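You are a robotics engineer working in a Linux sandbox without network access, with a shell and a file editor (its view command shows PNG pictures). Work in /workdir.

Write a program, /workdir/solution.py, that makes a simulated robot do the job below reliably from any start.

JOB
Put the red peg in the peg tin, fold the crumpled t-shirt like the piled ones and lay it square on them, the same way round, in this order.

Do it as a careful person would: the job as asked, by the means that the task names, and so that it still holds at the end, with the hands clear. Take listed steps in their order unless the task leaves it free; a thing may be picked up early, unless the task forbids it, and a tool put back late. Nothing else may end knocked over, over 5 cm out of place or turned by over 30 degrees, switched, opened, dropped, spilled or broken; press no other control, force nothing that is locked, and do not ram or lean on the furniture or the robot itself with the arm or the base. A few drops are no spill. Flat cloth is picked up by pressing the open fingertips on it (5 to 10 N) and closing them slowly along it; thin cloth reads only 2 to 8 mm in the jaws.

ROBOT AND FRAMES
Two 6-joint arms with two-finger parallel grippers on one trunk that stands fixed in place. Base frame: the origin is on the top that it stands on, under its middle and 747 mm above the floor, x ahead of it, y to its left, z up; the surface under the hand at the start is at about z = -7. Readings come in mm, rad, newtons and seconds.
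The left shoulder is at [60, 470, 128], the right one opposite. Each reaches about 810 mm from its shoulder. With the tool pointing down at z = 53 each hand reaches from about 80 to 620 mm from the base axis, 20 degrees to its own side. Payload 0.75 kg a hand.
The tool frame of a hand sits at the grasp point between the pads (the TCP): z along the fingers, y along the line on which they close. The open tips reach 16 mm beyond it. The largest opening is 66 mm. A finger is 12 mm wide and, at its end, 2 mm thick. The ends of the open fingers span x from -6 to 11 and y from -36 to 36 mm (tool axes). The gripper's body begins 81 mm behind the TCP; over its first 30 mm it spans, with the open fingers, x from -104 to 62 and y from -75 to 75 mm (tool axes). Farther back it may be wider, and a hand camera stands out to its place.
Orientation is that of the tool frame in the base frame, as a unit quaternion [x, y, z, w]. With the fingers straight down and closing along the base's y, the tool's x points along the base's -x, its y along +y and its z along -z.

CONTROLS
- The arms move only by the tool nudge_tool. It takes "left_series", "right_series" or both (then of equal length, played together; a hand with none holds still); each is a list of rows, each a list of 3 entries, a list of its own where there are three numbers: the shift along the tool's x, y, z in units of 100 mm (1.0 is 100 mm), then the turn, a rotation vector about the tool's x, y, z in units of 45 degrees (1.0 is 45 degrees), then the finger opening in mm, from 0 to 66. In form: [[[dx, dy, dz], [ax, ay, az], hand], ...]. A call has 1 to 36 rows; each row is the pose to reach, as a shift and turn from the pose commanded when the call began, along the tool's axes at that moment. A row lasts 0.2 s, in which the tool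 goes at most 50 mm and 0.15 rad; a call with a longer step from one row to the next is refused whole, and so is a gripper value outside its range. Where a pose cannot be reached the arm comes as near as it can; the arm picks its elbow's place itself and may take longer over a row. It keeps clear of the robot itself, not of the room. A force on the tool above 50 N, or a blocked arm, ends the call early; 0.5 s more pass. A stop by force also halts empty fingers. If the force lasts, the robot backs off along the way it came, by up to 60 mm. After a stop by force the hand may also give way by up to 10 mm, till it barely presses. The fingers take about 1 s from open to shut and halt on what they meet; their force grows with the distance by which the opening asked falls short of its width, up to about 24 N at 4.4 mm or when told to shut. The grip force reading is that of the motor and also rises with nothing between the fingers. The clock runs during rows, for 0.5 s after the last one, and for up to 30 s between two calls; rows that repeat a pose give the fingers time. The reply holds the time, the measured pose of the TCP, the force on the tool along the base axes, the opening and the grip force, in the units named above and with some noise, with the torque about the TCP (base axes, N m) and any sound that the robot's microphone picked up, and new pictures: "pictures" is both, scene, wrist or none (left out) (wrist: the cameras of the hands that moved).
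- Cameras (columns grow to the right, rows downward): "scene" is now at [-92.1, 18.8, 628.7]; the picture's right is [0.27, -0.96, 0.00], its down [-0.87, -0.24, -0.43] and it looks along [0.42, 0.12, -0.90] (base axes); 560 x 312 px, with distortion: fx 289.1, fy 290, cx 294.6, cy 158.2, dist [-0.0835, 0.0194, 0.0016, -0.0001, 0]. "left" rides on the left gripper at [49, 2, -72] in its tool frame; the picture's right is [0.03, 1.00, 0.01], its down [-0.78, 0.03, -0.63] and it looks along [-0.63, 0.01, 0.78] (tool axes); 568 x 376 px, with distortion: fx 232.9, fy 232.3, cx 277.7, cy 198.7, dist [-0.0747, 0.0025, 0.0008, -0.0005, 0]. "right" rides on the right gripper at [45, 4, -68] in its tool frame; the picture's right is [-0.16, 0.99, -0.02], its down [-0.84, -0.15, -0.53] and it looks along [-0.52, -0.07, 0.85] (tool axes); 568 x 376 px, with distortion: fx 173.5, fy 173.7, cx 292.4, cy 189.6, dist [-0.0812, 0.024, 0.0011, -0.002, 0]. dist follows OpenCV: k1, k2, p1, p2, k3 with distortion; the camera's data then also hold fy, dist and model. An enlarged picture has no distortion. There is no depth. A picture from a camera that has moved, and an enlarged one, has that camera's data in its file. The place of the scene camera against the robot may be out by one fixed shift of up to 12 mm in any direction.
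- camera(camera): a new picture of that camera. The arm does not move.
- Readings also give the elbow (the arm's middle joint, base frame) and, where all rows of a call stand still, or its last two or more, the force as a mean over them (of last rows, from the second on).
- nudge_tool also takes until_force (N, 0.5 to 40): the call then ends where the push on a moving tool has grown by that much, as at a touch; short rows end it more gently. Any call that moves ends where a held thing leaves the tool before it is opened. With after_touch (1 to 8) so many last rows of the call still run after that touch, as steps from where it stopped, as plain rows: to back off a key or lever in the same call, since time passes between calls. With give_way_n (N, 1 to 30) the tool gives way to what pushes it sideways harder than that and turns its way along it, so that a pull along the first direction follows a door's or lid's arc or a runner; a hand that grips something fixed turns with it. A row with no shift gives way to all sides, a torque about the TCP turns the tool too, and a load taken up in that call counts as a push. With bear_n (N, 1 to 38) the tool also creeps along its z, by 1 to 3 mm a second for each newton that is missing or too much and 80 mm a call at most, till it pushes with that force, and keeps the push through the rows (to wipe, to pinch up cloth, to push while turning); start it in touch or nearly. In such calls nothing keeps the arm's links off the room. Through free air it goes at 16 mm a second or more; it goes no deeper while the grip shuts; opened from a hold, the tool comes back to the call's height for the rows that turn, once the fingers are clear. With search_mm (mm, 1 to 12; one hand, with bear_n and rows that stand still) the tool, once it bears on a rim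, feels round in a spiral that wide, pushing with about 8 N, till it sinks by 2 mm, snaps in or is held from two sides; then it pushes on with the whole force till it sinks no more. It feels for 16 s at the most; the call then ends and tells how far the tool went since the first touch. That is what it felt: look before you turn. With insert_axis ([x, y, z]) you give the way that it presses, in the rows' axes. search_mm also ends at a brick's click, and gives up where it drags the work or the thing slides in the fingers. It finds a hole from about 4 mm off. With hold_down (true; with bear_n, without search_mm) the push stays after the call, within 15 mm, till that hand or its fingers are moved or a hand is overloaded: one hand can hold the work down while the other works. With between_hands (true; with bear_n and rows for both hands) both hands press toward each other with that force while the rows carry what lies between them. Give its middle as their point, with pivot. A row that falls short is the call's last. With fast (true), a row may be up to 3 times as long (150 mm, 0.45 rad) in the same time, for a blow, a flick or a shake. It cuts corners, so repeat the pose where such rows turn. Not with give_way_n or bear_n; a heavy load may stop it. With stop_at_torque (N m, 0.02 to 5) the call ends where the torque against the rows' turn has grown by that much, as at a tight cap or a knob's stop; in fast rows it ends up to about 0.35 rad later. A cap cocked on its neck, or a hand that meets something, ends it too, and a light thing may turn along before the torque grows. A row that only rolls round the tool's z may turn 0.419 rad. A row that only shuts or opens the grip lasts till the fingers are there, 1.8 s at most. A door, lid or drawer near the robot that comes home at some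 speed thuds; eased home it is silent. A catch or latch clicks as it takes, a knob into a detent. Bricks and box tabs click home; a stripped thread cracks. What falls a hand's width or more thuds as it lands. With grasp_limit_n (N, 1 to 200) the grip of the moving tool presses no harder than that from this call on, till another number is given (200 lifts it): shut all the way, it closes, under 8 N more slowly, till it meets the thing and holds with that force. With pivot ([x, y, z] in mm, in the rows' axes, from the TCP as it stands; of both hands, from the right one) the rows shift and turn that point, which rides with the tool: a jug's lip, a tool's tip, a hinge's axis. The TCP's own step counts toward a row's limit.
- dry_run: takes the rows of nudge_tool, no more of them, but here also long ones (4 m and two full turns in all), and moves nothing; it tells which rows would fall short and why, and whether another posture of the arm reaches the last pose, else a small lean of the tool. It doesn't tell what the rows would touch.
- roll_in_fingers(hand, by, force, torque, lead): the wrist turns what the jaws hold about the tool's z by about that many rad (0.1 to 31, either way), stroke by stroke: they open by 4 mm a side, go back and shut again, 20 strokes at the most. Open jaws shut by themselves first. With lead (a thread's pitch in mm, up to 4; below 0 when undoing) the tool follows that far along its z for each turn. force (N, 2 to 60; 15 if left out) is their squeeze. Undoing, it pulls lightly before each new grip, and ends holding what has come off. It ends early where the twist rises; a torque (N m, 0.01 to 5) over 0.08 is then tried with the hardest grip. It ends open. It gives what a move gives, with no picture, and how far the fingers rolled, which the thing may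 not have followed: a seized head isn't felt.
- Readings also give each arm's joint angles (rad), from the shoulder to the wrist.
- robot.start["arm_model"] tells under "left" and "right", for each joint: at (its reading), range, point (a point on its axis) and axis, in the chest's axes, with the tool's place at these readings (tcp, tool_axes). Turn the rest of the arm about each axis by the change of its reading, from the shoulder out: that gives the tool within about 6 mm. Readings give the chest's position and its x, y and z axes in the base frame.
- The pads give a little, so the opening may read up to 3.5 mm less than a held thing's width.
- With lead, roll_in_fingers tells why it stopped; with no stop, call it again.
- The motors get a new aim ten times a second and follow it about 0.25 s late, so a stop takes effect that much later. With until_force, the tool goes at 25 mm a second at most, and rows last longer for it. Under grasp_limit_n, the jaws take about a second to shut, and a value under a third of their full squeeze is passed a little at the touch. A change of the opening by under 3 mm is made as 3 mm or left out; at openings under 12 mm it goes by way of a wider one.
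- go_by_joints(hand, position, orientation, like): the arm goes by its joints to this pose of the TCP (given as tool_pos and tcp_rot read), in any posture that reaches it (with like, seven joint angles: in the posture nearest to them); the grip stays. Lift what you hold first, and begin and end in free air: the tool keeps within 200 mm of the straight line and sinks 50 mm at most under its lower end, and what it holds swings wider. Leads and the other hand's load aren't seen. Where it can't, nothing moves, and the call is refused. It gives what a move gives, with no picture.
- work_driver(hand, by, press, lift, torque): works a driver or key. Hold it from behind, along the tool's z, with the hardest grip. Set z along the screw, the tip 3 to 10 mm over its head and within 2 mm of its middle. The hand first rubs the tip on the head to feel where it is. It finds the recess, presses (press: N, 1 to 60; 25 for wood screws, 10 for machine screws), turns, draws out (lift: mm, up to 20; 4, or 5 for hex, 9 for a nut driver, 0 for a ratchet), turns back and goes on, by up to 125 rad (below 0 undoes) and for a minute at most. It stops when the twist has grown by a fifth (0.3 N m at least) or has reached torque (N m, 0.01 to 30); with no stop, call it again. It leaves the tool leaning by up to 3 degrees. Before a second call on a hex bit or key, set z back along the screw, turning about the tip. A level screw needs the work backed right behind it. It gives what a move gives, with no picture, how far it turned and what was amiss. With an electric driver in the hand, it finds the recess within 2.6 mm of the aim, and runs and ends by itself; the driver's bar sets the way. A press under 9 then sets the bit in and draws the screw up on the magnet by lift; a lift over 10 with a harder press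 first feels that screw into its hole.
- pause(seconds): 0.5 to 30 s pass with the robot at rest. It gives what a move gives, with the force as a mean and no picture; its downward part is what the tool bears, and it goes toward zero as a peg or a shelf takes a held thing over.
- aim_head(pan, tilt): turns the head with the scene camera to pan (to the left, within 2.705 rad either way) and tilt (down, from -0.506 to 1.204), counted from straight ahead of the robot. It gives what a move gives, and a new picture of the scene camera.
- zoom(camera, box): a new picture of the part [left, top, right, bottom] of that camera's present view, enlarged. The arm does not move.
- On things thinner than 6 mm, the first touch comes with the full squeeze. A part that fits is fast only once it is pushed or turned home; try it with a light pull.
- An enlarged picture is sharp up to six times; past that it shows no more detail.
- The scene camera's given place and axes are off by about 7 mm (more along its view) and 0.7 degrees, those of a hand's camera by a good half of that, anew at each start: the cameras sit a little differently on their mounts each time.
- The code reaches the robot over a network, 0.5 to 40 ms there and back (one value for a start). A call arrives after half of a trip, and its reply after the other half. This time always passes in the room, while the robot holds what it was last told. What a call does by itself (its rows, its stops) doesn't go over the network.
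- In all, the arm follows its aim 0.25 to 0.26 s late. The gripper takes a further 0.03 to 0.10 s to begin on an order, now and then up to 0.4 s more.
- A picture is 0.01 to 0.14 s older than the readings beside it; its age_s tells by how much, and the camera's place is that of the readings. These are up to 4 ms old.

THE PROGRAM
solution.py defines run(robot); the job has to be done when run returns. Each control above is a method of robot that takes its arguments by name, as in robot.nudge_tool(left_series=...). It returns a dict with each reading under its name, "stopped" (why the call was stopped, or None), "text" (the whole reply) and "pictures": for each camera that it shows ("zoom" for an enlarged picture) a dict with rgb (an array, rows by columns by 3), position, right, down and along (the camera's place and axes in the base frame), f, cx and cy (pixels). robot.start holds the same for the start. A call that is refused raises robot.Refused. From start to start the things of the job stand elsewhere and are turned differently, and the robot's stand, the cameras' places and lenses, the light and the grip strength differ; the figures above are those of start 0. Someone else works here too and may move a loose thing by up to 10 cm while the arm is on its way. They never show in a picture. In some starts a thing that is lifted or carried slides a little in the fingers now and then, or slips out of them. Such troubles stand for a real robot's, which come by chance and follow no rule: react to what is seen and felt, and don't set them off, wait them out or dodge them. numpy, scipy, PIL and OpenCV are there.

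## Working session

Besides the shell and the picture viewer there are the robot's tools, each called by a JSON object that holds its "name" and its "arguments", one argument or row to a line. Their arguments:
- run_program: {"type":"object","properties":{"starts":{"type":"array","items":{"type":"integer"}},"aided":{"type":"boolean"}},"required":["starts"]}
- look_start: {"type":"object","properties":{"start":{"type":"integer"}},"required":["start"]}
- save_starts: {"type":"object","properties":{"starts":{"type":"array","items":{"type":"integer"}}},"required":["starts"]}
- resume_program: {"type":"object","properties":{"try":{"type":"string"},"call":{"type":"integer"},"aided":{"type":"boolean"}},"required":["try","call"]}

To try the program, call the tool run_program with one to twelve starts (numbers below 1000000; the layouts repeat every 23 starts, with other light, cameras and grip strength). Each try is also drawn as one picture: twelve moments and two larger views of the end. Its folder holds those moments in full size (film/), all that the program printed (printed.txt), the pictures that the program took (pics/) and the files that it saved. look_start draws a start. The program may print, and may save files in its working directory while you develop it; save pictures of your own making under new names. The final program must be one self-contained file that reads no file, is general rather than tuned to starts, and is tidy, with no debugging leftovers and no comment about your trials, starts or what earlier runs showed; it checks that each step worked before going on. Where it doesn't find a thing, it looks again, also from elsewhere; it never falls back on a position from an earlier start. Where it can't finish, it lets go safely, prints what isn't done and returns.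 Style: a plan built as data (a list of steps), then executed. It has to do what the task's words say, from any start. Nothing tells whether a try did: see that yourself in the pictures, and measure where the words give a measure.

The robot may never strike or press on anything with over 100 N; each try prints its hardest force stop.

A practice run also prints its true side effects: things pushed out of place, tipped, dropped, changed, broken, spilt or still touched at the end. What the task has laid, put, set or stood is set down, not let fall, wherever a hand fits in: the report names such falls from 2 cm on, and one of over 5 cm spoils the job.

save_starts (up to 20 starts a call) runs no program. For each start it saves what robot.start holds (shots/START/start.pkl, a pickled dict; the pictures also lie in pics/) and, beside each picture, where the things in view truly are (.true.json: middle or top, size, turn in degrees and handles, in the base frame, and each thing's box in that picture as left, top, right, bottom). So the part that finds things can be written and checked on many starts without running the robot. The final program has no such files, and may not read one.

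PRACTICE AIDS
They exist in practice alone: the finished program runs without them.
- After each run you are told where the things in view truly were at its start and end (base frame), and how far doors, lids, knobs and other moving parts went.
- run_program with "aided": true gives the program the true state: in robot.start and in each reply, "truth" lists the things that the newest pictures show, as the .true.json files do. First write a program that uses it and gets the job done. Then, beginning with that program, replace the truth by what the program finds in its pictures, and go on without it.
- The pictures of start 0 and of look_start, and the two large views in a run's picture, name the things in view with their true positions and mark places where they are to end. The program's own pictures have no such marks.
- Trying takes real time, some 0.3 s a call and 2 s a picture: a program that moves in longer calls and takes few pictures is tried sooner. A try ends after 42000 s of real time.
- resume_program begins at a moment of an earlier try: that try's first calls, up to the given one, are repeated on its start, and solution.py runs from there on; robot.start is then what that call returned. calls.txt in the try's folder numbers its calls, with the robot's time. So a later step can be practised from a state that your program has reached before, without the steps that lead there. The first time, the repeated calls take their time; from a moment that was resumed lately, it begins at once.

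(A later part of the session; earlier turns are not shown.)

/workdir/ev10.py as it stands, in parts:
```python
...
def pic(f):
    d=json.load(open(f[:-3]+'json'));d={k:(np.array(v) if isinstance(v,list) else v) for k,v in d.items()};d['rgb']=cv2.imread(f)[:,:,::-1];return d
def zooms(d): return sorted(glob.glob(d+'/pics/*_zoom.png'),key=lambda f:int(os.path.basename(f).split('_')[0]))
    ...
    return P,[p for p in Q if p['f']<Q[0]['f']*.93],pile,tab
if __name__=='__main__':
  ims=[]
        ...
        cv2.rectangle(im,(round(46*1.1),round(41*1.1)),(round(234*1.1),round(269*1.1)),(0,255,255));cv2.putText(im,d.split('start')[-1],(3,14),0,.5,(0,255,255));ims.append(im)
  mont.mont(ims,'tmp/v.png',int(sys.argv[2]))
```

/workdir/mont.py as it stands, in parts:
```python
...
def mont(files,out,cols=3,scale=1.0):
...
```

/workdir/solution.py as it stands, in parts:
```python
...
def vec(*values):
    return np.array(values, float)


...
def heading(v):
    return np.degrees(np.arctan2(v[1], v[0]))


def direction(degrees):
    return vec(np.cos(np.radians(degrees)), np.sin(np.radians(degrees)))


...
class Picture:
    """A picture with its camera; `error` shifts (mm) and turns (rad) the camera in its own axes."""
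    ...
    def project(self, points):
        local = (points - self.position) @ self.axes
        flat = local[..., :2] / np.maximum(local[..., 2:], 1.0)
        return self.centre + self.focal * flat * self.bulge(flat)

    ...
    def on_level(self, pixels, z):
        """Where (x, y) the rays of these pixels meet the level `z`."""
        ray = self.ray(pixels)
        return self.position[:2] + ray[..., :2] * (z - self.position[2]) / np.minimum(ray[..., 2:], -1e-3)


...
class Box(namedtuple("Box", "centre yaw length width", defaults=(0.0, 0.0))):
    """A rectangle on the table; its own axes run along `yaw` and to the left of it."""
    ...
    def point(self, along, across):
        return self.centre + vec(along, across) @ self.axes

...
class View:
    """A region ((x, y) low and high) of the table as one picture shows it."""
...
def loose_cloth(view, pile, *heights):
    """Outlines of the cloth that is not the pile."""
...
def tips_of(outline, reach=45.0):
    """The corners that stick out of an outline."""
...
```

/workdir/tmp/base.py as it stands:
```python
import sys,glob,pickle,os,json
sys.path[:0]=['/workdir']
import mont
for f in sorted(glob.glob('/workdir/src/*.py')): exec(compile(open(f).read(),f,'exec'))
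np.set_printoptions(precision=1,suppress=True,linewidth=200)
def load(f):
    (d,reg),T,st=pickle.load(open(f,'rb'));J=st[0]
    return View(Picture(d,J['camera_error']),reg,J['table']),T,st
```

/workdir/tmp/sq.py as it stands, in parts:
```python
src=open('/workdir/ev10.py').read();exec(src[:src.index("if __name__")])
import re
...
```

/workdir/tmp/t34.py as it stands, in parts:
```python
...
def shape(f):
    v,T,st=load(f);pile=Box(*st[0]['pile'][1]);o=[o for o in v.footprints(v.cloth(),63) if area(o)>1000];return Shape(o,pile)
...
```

{"name": "run_program", "arguments": {
  "starts": [607],
  "aided": true
}}

```text
start 607: the program crashed; ended at 5 s after 76 calls; force stops 0; side effects: none; picture: runs/067_start607/film.png
truly, at the start (base frame, mm): red peg middle [252.0, 42.0, 6.0], turned -20.0 degrees; peg tin top [318.0, -135.0, 3.0], turned -61.0 degrees; green t-shirt middle [198.0, 171.0, 24.0], its own corners (two of the hem, then the upper outer ends) [[216.0, 168.0, 0.0], [170.0, 217.0, 0.0], [141.0, 247.0, 4.0], [279.0, 114.0, -1.0]], the middle of its top edge [171.0, 283.0, 0.0], 24% lying open; blue peg middle [322.0, -102.0, 10.0], turned -61.0 degrees; peg tin middle [318.0, -135.0, 16.0], turned -61.0 degrees; folded green t-shirt middle [57.0, -188.0, 30.0], turned -90.0 degrees; folded green t-shirt middle [67.0, -184.0, 9.0], turned -92.0 degrees
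truly, at the end (base frame, mm): red peg middle [252.0, 42.0, 6.0], turned -20.0 degrees; peg tin top [318.0, -135.0, 3.0], turned -61.0 degrees; green t-shirt middle [198.0, 171.0, 24.0], its own corners (two of the hem, then the upper outer ends) [[216.0, 168.0, 0.0], [170.0, 217.0, 0.0], [141.0, 247.0, 4.0], [279.0, 114.0, -1.0]], the middle of its top edge [171.0, 283.0, 0.0], 24% lying open; washing basket middle [497.0, 622.0, 32.0], turned 2.0 degrees; peg tin middle [318.0, -135.0, 16.0], turned -61.0 degrees; folded green t-shirt middle [57.0, -188.0, 30.0], turned -90.0 degrees; blue peg middle [322.0, -102.0, 10.0], turned -61.0 degrees; folded green t-shirt middle [67.0, -184.0, 9.0], turned -92.0 degrees
Traceback (most recent call last):
  File "solution.py", line 1442, in run
    p=vec(*xy)*(1,SIDE[h]);w=level_grip(J,h,p,yaw*SIDE[h],40)
                             ~~~~~~~~~~^^^^^^^^^^^^^^^^^^^^^^
  File "solution.py", line 889, in level_grip
    raise Trouble("the shirt lies too near to something else")
<run_path>.Trouble: the shirt lies too near to something else
```

```bash
cd /workdir && d=$(ls -d runs/*_start607 | tail -1); echo $d; grep -v "^right" $d/log.txt | cut -c1-300 | head -90
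```

```text
runs/067_start607
#1 t=4.3 park l[301 437 190] o65.9 F[ 7 -3  4] r[ 299 -439  189] o65.9 F[7 2 3] 
left (187, 351) -115 lean 0 0.34 0.00 0.87 1.25 trunk 272 left hand would fall short: row 2 (row 2: the arm would meet the robot's body; short by 31.0 mm and 0.0 rad; no clear posture reaches the last pose from here; it does with the tool turned by [0.105, 0.244, 0.0] rad about the base axes)
left (187, 351) -80 lean 0 0.34 0.00 0.87 0.64 trunk 291 every row is in reach
left (187, 351) -40 lean 0 0.34 0.00 0.87 -0.05 trunk 296 every row is in reach
left (187, 351) 0 lean 0 0.34 0.00 0.87 -0.75 trunk 304 every row is in reach
left (187, 351) 55 lean 0 0.34 0.00 0.87 -1.71 trunk 285 left hand would fall short: row 2 (row 2: the arm would meet the robot's body; short by 28.0 mm and 0.0 rad; no clear posture reaches the last pose from here; it does with the tool turned by [-0.052, 0.262, 0.0] rad about the base axes)
left (187, 330) -115 lean 0 0.36 0.00 0.86 1.17 trunk 254 every row is in reach
left (187, 330) -80 lean 0 0.36 0.00 0.86 0.56 trunk 275 every row is in reach
left (187, 330) -40 lean 0 0.36 0.00 0.86 -0.14 trunk 277 every row is in reach
left (187, 330) 0 lean 0 0.36 0.00 0.86 -0.83 trunk 287 every row is in reach
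left (187, 330) 55 lean 0 0.36 0.00 0.86 -1.79 trunk 267 every row is in reach
left (210, 351) -115 lean 0 0.36 0.00 0.86 1.34 trunk 284 every row is in reach
left (210, 351) -80 lean 0 0.36 0.00 0.86 0.73 trunk 306 every row is in reach
left (210, 351) -40 lean 0 0.36 0.00 0.86 0.03 trunk 307 every row is in reach
left (210, 351) 0 lean 0 0.36 0.00 0.86 -0.67 trunk 318 every row is in reach
left (210, 351) 55 lean 0 0.36 0.00 0.86 -1.63 trunk 297 every row is in reach
left (187, 300) -115 lean 0 0.39 0.00 0.85 1.08 trunk 229 every row is in reach
left (187, 300) -80 lean 0 0.39 0.00 0.85 0.47 trunk 253 every row is in reach
left (187, 300) -40 lean 0 0.39 0.00 0.85 -0.23 trunk 252 every row is in reach
left (187, 300) 0 lean 0 0.39 0.00 0.85 -0.93 trunk 264 every row is in reach
left (187, 300) 55 lean 0 0.39 0.00 0.85 -1.89 trunk 242 every row is in reach
left (160, 300) -115 lean 0 0.37 0.00 0.86 0.97 trunk 214 every row is in reach
left (160, 300) -80 lean 0 0.37 0.00 0.86 0.36 trunk 235 every row is in reach
left (160, 300) -40 lean 0 0.37 0.00 0.86 -0.34 trunk 238 every row is in reach
left (160, 300) 0 lean 0 0.37 0.00 0.86 -1.04 trunk 247 every row is in reach
left (160, 300) 55 lean 0 0.37 0.00 0.86 -2.00 trunk 228 every row is in reach
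left (130, 280) -115 lean 0 0.38 0.00 0.85 0.79 trunk 182 every row is in reach
left (130, 280) -80 lean 0 0.38 0.00 0.85 0.18 trunk 200 every row is in reach
left (130, 280) -40 lean 0 0.38 0.00 0.85 -0.52 trunk 207 every row is in reach
left (130, 280) 0 lean 0 0.38 0.00 0.85 -1.22 trunk 213 every row is in reach
left (130, 280) 55 lean 0 0.38 0.00 0.85 -2.18 trunk 196 every row is in reach
left (90, 270) -115 lean 0 0.38 -0.00 0.85 0.58 trunk 156 every row is in reach
left (90, 270) -80 lean 0 0.38 -0.00 0.85 -0.03 trunk 170 every row is in reach
left (90, 270) -40 lean 0 0.38 -0.00 0.85 -0.72 trunk 183 every row is in reach
left (90, 270) 0 lean 0 0.38 -0.00 0.85 -1.42 trunk 184 every row is in reach
left (90, 270) 55 lean 0 0.38 -0.00 0.85 -2.38 trunk 173 every row is in reach
left (240, 380) -115 lean 0 0.38 0.00 0.85 1.54 trunk 325 every row is in reach
left (240, 380) -80 lean 0 0.38 0.00 0.85 0.93 trunk 347 every row is in reach
left (240, 380) -40 lean 0 0.38 0.00 0.85 0.23 trunk 347 every row is in reach
left (240, 380) 0 lean 0 0.38 0.00 0.85 -0.46 trunk 359 every row is in reach
left (240, 380) 55 lean 0 0.38 0.00 0.85 -1.42 trunk 337 every row is in reach
left (150, 60) -115 lean 0 0.72 0.00 1.04 0.65 trunk 75 every row is in reach
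left (150, 60) -80 lean 0 0.72 0.00 1.04 0.04 trunk 68 every row is in reach
left (150, 60) -40 lean 0 0.72 0.00 1.04 -0.66 trunk 79 every row is in reach
left (150, 60) 0 lean 0 0.72 0.00 1.04 -1.35 trunk 62 every row is in reach
left (150, 60) 55 lean 0 0.72 0.00 1.04 -2.31 trunk 72 every row is in reach
left (110, 100) -115 lean 0 0.64 0.00 0.97 0.57 trunk 42 every row is in reach
left (110, 100) -80 lean 0 0.64 0.00 0.97 -0.04 trunk 62 every row is in reach
left (110, 100) -40 lean 0 0.64 0.00 0.97 -0.74 trunk 53 every row is in reach
left (110, 100) 0 lean 0 0.64 0.00 0.97 -1.44 trunk 62 every row is in reach
left (110, 100) 55 lean 0 0.64 0.00 0.97 -2.40 trunk 46 every row is in reach
left (130, 0) -115 lean 0 0.80 -0.00 1.15 0.58 trunk 46 every row is in reach
left (130, 0) -80 lean 0 0.80 -0.00 1.15 -0.03 trunk 38 every row is in reach
left (130, 0) -40 lean 0 0.80 -0.00 1.15 -0.72 trunk 49 every row is in reach
left (130, 0) 0 lean 0 0.80 -0.00 1.15 -1.42 trunk 27 every row is in reach
left (130, 0) 55 lean 0 0.80 -0.00 1.15 -2.38 trunk 54 every row is in reach
left (130, -60) -115 lean 0 0.90 -0.00 1.31 0.57 trunk 48 every row is in reach
left (130, -60) -80 lean 0 0.90 -0.00 1.31 -0.04 trunk 62 every row is in reach
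left (130, -60) -40 lean 0 0.90 -0.00 1.31 -0.74 trunk 43 every row is in reach
left (130, -60) 0 lean 0 0.90 -0.00 1.31 -1.44 trunk 46 every row is in reach
left (130, -60) 55 lean 0 0.90 -0.00 1.31 -2.40 trunk 50 every row is in reach
```

```bash
cd /workdir && cp tmp/final_066.py solution.py && cat > tmp/lobe.py <<'E'
src=open('/workdir/ev10.py').read();exec(src[:src.index("if __name__")])
ims=[];bad=('544','579','607')
D=sorted([d for r in('060','063','066') for d in glob.glob(f'runs/{r}_start*')],key=lambda d:(d[-3:] not in bad,d))
for d in D[:21]:
    P=[pic(f) for f in zooms(d)[24:29]];p=next(p for p in P if np.linalg.norm(Picture(p).on_level(vec(280,156),-4)-(370,110))<45 and p['f']>500)
    v=View(Picture(p),((200,-80),(560,300)),-4);o=loose_cloth(v,Box(vec(30,-220),0,228,188),8)[0]
    tips=[t for t in tips_of(o,60) if t.point[0]<500];t=max(tips,key=lambda t:t.point@direction(155));yaw=np.clip(heading(-t.outward),20,90);g=t.point-22*t.outward
    k=1.3;uv=np.dstack(np.mgrid[120:-50:-1/k,70:-100:-1/k]);xy=g+uv
    im=cv2.remap(p['rgb'][:,:,::-1],v.picture.project(np.dstack([xy,np.full(xy.shape[:2],4)])).astype('float32'),None,cv2.INTER_CUBIC);im=np.clip(im*130./np.median(im[...,1][:120,60:130]),0,255).astype('uint8')
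    px=lambda q:(int((70-(q-g)[1])*k),int((120-(q-g)[0])*k))
    for s in(-19,19): c=g+s*direction(yaw+90);cv2.line(im,px(c-6*direction(yaw)),px(c+6*direction(yaw)),(0,0,255),2)
    for q in tips: cv2.circle(im,px(q.point),2,(255,0,255),-1)
    cv2.putText(im,d[-3:]+(' BAD' if d[-3:] in bad else ''),(3,14),0,.5,(0,255,255));ims.append(im)
mont.mont(ims,'tmp/v.png',7)
E
python3 tmp/lobe.py; for d in runs/06[1245]_start* runs/057_start*; do grep -A40 '== survey' $d/log.txt | grep "bite" | grep right | head -1 | tr -d "{}'" | awk '{printf "%s ",$NF}'; done
```

```text
3.2 4.2 6.0 2.4 3.8 3.5 3.5 3.5 4.3 3.5 1.6 4.6 4.5 3.5 3.8 6.1 4.5 3.6 4.4 3.7 3.2 3.8 4.9 3.8 3.0 5.3 5.9 5.1 3.5 5.3 3.8 4.4 3.4 5.3 4.8 3.1 2.8 4.8 3.4 3.9 3.8 3.8 4.1 4.0 2.9 4.3 3.7 3.1 2.9 4.9 4.1 3.7 3.5 5.9 3.9 4.7 4.0 5.0 2.3 
```

View /workdir/tmp/v.png

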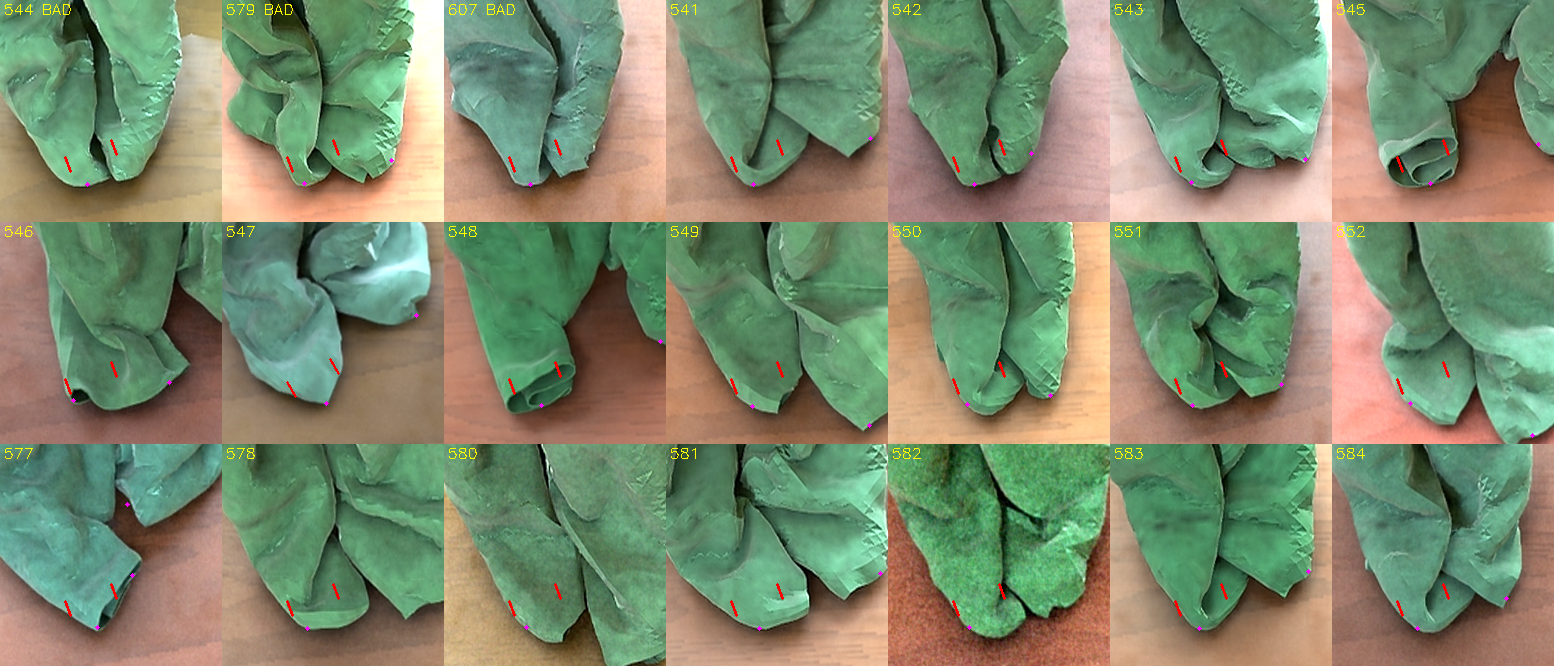

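```bash
cd /workdir && ls && ls src && wc -l src/* solution.py
```

```text
__pycache__
aims
dev
ev.py
ev10.py
ev11.py
ev12.sh
ev2.py
ev3.py
ev4.py
ev5.py
ev6.py
ev7.py
ev8.py
ev9.py
fin.py
mk.sh
mk0.sh
mont.py
moved.py
pics
queue
runs
shots
solution.py
src
st.py
start0
tmp
00_head.py
10_motion.py
20_camera.py
30_things.py
40_job.py
50_spread.py
60_fold.py
70_plan.py
     9 src/00_head.py
   221 src/10_motion.py
   114 src/20_camera.py
   198 src/30_things.py
   302 src/40_job.py
   193 src/50_spread.py
   246 src/60_fold.py
    56 src/70_plan.py
  1315 solution.py
  2654 total
```

```bash
cd /workdir && cat src/00_head.py src/10_motion.py src/20_camera.py
```

```text
"""Put the red peg in its tin, fold the crumpled t-shirt and lay it on the pile."""

from collections import Counter, namedtuple
from contextlib import suppress

import cv2
import numpy as np
from scipy.optimize import least_squares, minimize
from scipy.spatial.transform import Rotation


# ---------------------------------------------------------------- geometry

HANDS = ("left", "right")
SIDE = {"left": 1.0, "right": -1.0}
UP = np.array([0.0, 0.0, 1.0])
FINGERS_DOWN = Rotation.from_quat([0, 1, 0, 0])
TIP = 16.0  # from the TCP to the fingertips
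WIDE = 66.0  # largest opening
ROW_S = 0.2
SAG = 0.02  # mm that a hand hangs below its aim, for each mm from the shoulder
SPRING_LEVER = 540.0  # at this distance from the shoulder the arm gives 1 mm to a newton
# Balls (x, y, z, radius) that enclose a hand, from its fingertips in tool axes, and the trunk with its head.
HAND_BALLS = np.array([(0, 62, -112, 22), (0, -62, -112, 22), (-72, 0, -125, 36), (62, 0, -95, 30),
                       (0, 0, -60, 22), (0, 0, -150, 45), (0, 0, -216, 48)], float)
TRUNK_BALLS = np.array([(-0.146 * z, 0, z, 28 if z < 600 else 70) for z in range(30, 631, 30)])


class Trouble(Exception):
    """A step did not work."""


class Miss(Trouble):
    """A step did not get under way, and has left things as they were."""


def vec(*values):
    return np.array(values, float)


def unit(v):
    v = np.asarray(v, float)
    return v / max(np.linalg.norm(v), 1e-9)


def at(xy, z):
    return vec(xy[0], xy[1], z)


def heading(v):
    return np.degrees(np.arctan2(v[1], v[0]))


def direction(degrees):
    return vec(np.cos(np.radians(degrees)), np.sin(np.radians(degrees)))


def wrap(degrees, period=360.0):
    return (degrees + period / 2) % period - period / 2


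def turn(yaw):
    return Rotation.from_euler("z", yaw, degrees=True)


def pointing(yaw, lean=0.0, toward=None):
    """Fingers down, closing across the heading `yaw`, with the tips leaned to the heading `toward`."""
    d = direction(yaw if toward is None else toward)
    tilt = Rotation.from_rotvec(np.radians(lean) * vec(d[1], -d[0], 0))
    return tilt * turn(yaw) * FINGERS_DOWN


def hand_balls(tip, rot):
    """Centre and radius of each ball round a hand in this pose."""
    return zip(tip + rot.apply(HAND_BALLS[:, :3]), HAND_BALLS[:, 3])


def trunk_gap(tip, rot):
    """The room between the trunk and a hand in this pose."""
    return min((np.linalg.norm(TRUNK_BALLS[:, :3] - centre, axis=1) - TRUNK_BALLS[:, 3]).min() - radius
               for centre, radius in hand_balls(tip, rot))


# ---------------------------------------------------------------- arms

Way = namedtuple("Way", "tip rot opening", defaults=(None, None, None))
Posture = namedtuple("Posture", "stretch roll bend spin")


class Arms:
    """Moves the fingertips through poses given in the base frame."""

    def __init__(self, robot):
        self.robot = robot
        self.reading = robot.start
        self.shoulder, self.links, self.aim = {}, {}, {}
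        self.offset = {hand: np.zeros(3) for hand in HANDS}
        for hand in HANDS:
            model = robot.start["arm_model"][hand]
            chain = np.array([model["point"][i] for i in (1, 3, 5)] + [model["tcp"]])
            self.shoulder[hand] = chain[0] + robot.start["chest position"]
            self.links[hand] = np.linalg.norm(np.diff(chain, axis=0), axis=1)
            self.aim[hand] = Way(self.tip(hand), self.rot(hand), min(self.opening(hand), WIDE))

    def rot(self, hand):
        return Rotation.from_quat(self.reading[hand + "_tcp_rot"])

    def tip(self, hand):
        return self.reading[hand + "_tool_pos"] + TIP * self.rot(hand).apply(UP) + self.offset[hand]

    def correct(self, hand, shift):
        """Take note that the fingertips lie this far from where they are read."""
        self.offset[hand] = self.offset[hand] + shift
        self.aim[hand] = self.aim[hand]._replace(tip=self.aim[hand].tip + shift)

    def opening(self, hand):
        return self.reading[hand + "_opening"]

    def push(self, hand):
        """The force with which a hand presses down."""
        return self.reading[hand + "_contact_force"][2]

    def bearing(self, hand, point):
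        """Heading from the shoulder to a point."""
        return heading(np.asarray(point[:2]) - self.shoulder[hand][:2])

    def posture(self, hand, tip, rot):
        """Stretch of the arm (1 is straight) and its wrist angles in a pose, elbow up."""
        upper, fore, palm = self.links[hand]
        _, across, along = rot.as_matrix().T
        wrist = tip - (palm + TIP) * along - self.shoulder[hand]
        span = np.linalg.norm(wrist)
        out = unit(at(wrist, 0))
        hinge = np.cross(UP, out)
        rise = np.arcsin(wrist[2] / span) + np.arccos(
            np.clip((upper**2 + span**2 - fore**2) / (2 * upper * span), -1, 1))
        forearm = unit(wrist - upper * (np.cos(rise) * out + np.sin(rise) * UP))
        axis = unit(np.cross(forearm, along))
        return Posture(span / (upper + fore),
                       np.arctan2(np.cross(hinge, axis) @ forearm, hinge @ axis),
                       np.arccos(np.clip(forearm @ along, -1, 1)),
                       np.arctan2(np.cross(axis, across) @ along, axis @ across))

    def reaches(self, hand, tip, rot):
        p = self.posture(hand, self.upheld(hand, Way(tip)).tip, rot)
        return p.stretch < 0.98 and abs(p.roll) < 1.8 and 0.3 < p.bend < 2.05 and abs(p.spin) < 2.8

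    def leaning(self, hand, tip, yaw=None, least=0.0):
        """The pose with the smallest lean away from the shoulder that reaches `tip`."""
        tip = np.asarray(tip, float)
        toward = self.bearing(hand, tip)
        for lean in np.arange(least, 100, 2.0):
            rot = pointing(toward if yaw is None else yaw, lean, toward)
            if self.reaches(hand, tip, rot):
                return Way(tip, rot)
        raise Trouble(f"the {hand} hand cannot reach {np.round(tip)}")

    def upheld(self, hand, way):
        """The aim that ends up at `way`, given that the arm sags."""
        if way.tip is None:
            return way
        return way._replace(tip=way.tip + SAG * np.linalg.norm((way.tip - self.shoulder[hand])[:2]) * UP)

    def move(self, ways, speed=220.0, **options):
        """Go through waypoints ({hand: Way or list of Ways}); unset fields stay as they are."""
        ways = {h: w if isinstance(w, list) else [w] for h, w in ways.items()}
        now = {h: self.aim[h] for h in ways}
        rows = []
        for leg in zip(*ways.values()):
            goal = {h: Way(*(old if new is None else new for old, new in zip(now[h], w)))
                    for h, w in zip(ways, leg)}
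            shift = {h: goal[h].tip - now[h].tip for h in ways}
            twist = {h: (goal[h].rot * now[h].rot.inv()).as_rotvec() for h in ways}
            count = max(1, *(int(np.ceil(max(np.linalg.norm(shift[h]) / (speed * ROW_S),
                                             np.linalg.norm(twist[h]) / 0.145))) for h in ways))
            rows += [{h: Way(now[h].tip + part * shift[h],
                             Rotation.from_rotvec(part * twist[h]) * now[h].rot, goal[h].opening)
                      for h in ways} for part in np.arange(1, count + 1) / count]
            now = rows[-1]
        for first in range(0, len(rows), 36):
            if not self.play(rows[first:first + 36], **options):
                return False
        return True

    def play(self, rows, **options):
        """One call of nudge_tool; True if it ran to its end."""
        series = {}
        for hand in rows[0]:
            back = self.aim[hand].rot.inv()
            series[hand + "_series"] = [
                [((back.apply(w.tip - self.aim[hand].tip - TIP * w.rot.apply(UP)) + TIP * UP) / 100).tolist(),
                 ((back * w.rot).as_rotvec() / (np.pi / 4)).tolist(), float(w.opening)]
                for w in (row[hand] for row in rows)]
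        self.reading = self.robot.nudge_tool(**series, **options)
        text = self.reading["text"]
        whole = not self.reading["stopped"] and "out of reach" not in text
        for hand, last in rows[-1].items():
            if whole:
                self.aim[hand] = last
            elif "on the row's line" in text:
                start = self.aim[hand].tip
                line = unit(last.tip - start)
                self.aim[hand] = last._replace(tip=start + line * ((self.tip(hand) - start) @ line))
            else:
                self.aim[hand] = Way(self.tip(hand), self.rot(hand), last.opening)
        return whole

    def grip(self, hands, opening):
        self.move({h: Way(opening=opening) for h in hands})

    def lag(self, hand):
        """How far the fingertips rest from where they were sent."""
        return self.tip(hand) - self.aim[hand].tip

    def press(self, rows, force, **options):
        """Play rows while the hands creep toward pressing with this force, and note where that leaves their aims."""
        self.play(rows, bear_n=force, **options)
        for hand in rows[0]:
            lever = np.linalg.norm((self.tip(hand) - self.shoulder[hand])[:2])
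            sunk = self.push(hand) * (lever / SPRING_LEVER) ** 2
            self.aim[hand] = self.aim[hand]._replace(tip=at(self.aim[hand].tip, self.tip(hand)[2] - sunk))

    def bear(self, hand, rows=7, force=5.0):
        """Creep down until the hand presses with this force."""
        self.press([{hand: self.aim[hand]}] * rows, force, insert_axis=self.aim[hand].rot.inv().apply(-UP).tolist())

    def wipe(self, slides, rows=8, force=5.0):
        """Slide the fingertips ({hand: shift}) while they press."""
        self.press([{h: self.aim[h]._replace(tip=self.aim[h].tip + part * slide) for h, slide in slides.items()}
                    for part in np.arange(1, rows + 1) / rows], force)

# ---------------------------------------------------------------- cameras

class Picture:
    """A picture with its camera; `error` shifts (mm) and turns (rad) the camera in its own axes."""

    def __init__(self, data, error=np.zeros(6)):
        self.data, self.rgb = data, data["rgb"]
        axes = np.array([data["right"], data["down"], data["along"]], float).T
        self.position = data["position"] + axes @ error[:3]
        self.axes = axes @ Rotation.from_rotvec(error[3:6]).as_matrix()
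        self.focal = vec(data["f"], data.get("fy", data["f"]))
        self.centre = vec(data["cx"], data["cy"])
        self.radial = data.get("dist", (0, 0))[:2]

    def bulge(self, flat):
        r2 = np.minimum((flat**2).sum(-1, keepdims=True), 5.0)
        return 1 + self.radial[0] * r2 + self.radial[1] * r2**2

    def project(self, points):
        local = (points - self.position) @ self.axes
        flat = local[..., :2] / np.maximum(local[..., 2:], 1.0)
        return self.centre + self.focal * flat * self.bulge(flat)

    def ray(self, pixels):
        flat = seen = (pixels - self.centre) / self.focal
        for _ in range(8):
            flat = seen / self.bulge(flat)
        return flat @ self.axes[:, :2].T + self.axes[:, 2]

    def on_level(self, pixels, z):
        """Where (x, y) the rays of these pixels meet the level `z`."""
        ray = self.ray(pixels)
        return self.position[:2] + ray[..., :2] * (z - self.position[2]) / np.minimum(ray[..., 2:], -1e-3)


def find_fingertips(picture, tip, rot):
    """The pixel where the dark wedge of the shut fingers ends, and how well it fits (0 to 1)."""
    _, across, along = rot.as_matrix().T

    def wedge(length, margin=0):
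        half = 1.5 + 0.48 * length
        outline = tip + np.array([1.5 * across, half * across - length * along,
                                  -half * across - length * along, -1.5 * across])
        pixels = picture.project(outline) - picture.project(tip) + 100
        mask = cv2.fillPoly(np.zeros((201, 201), np.uint8), [np.round(pixels * 16).astype(np.int32)], 1, shift=4)
        return cv2.dilate(mask, disc(margin)) > 0

    red = channels(picture)[0]
    dark, light = np.percentile(red, (4, 70))
    finger = np.clip(2 * (light - red) / max(light - dark, 0.1) - 0.5, 0, 1)
    inner, ring = wedge(28), wedge(22, 12) & ~wedge(60)
    _, fit, _, pixel = cv2.minMaxLoc(cv2.filter2D(finger, -1, inner / inner.sum() - ring / ring.sum()))
    return vec(*pixel), fit


def channels(picture):
    """Logarithms of red, green and blue, whose differences do not change with the light."""
    return cv2.split(np.log(cv2.GaussianBlur(picture.rgb.astype(np.float32), (0, 0), 0.8) + 8))


def disc(radius):
    return cv2.getStructuringElement(cv2.MORPH_ELLIPSE, (2 * radius + 1,) * 2)


def patches(mask):
    """Outer outlines (column, row) of the patches of a mask, largest first."""
    found = cv2.findContours(mask.astype(np.uint8), cv2.RETR_EXTERNAL, cv2.CHAIN_APPROX_NONE)[0]
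    return [c[:, 0] for c in sorted(found, key=cv2.contourArea, reverse=True)]


def filled(shape, outlines):
    return cv2.fillPoly(np.zeros(shape, np.uint8), outlines, 1)


def area(outline):
    return cv2.contourArea(outline.astype(np.float32))


def middle_of(outline):
    moments = cv2.moments(outline.astype(np.float32))
    return vec(moments["m10"], moments["m01"]) / moments["m00"]


def depth_in(outline, point):
    """How far a point lies inside an outline; below 0 outside."""
    return cv2.pointPolygonTest(outline.astype(np.float32), (float(point[0]), float(point[1])), True)


class Box(namedtuple("Box", "centre yaw length width", defaults=(0.0, 0.0))):
    """A rectangle on the table; its own axes run along `yaw` and to the left of it."""

    @classmethod
    def around(cls, outline):
        centre, (a, b), angle = cv2.minAreaRect(outline.astype(np.float32))
        return cls(vec(*centre), wrap(angle if a >= b else angle + 90, 180), max(a, b), min(a, b))

    @property
    def axes(self):
        return np.array([direction(self.yaw), direction(self.yaw + 90)])

    @property
    def outline(self):
        return self.centre + vec((1, 1), (-1, 1), (-1, -1), (1, -1)) * (self.length / 2, self.width / 2) @ self.axes

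    def point(self, along, across):
        return self.centre + vec(along, across) @ self.axes

    def local(self, points):
        return (points - self.centre) @ self.axes.T

    def beyond(self, points):
        """How far points lie outside the rectangle's sides; below 0 inside."""
        return (np.abs(self.local(points)) - (self.length / 2, self.width / 2)).max(-1)
```

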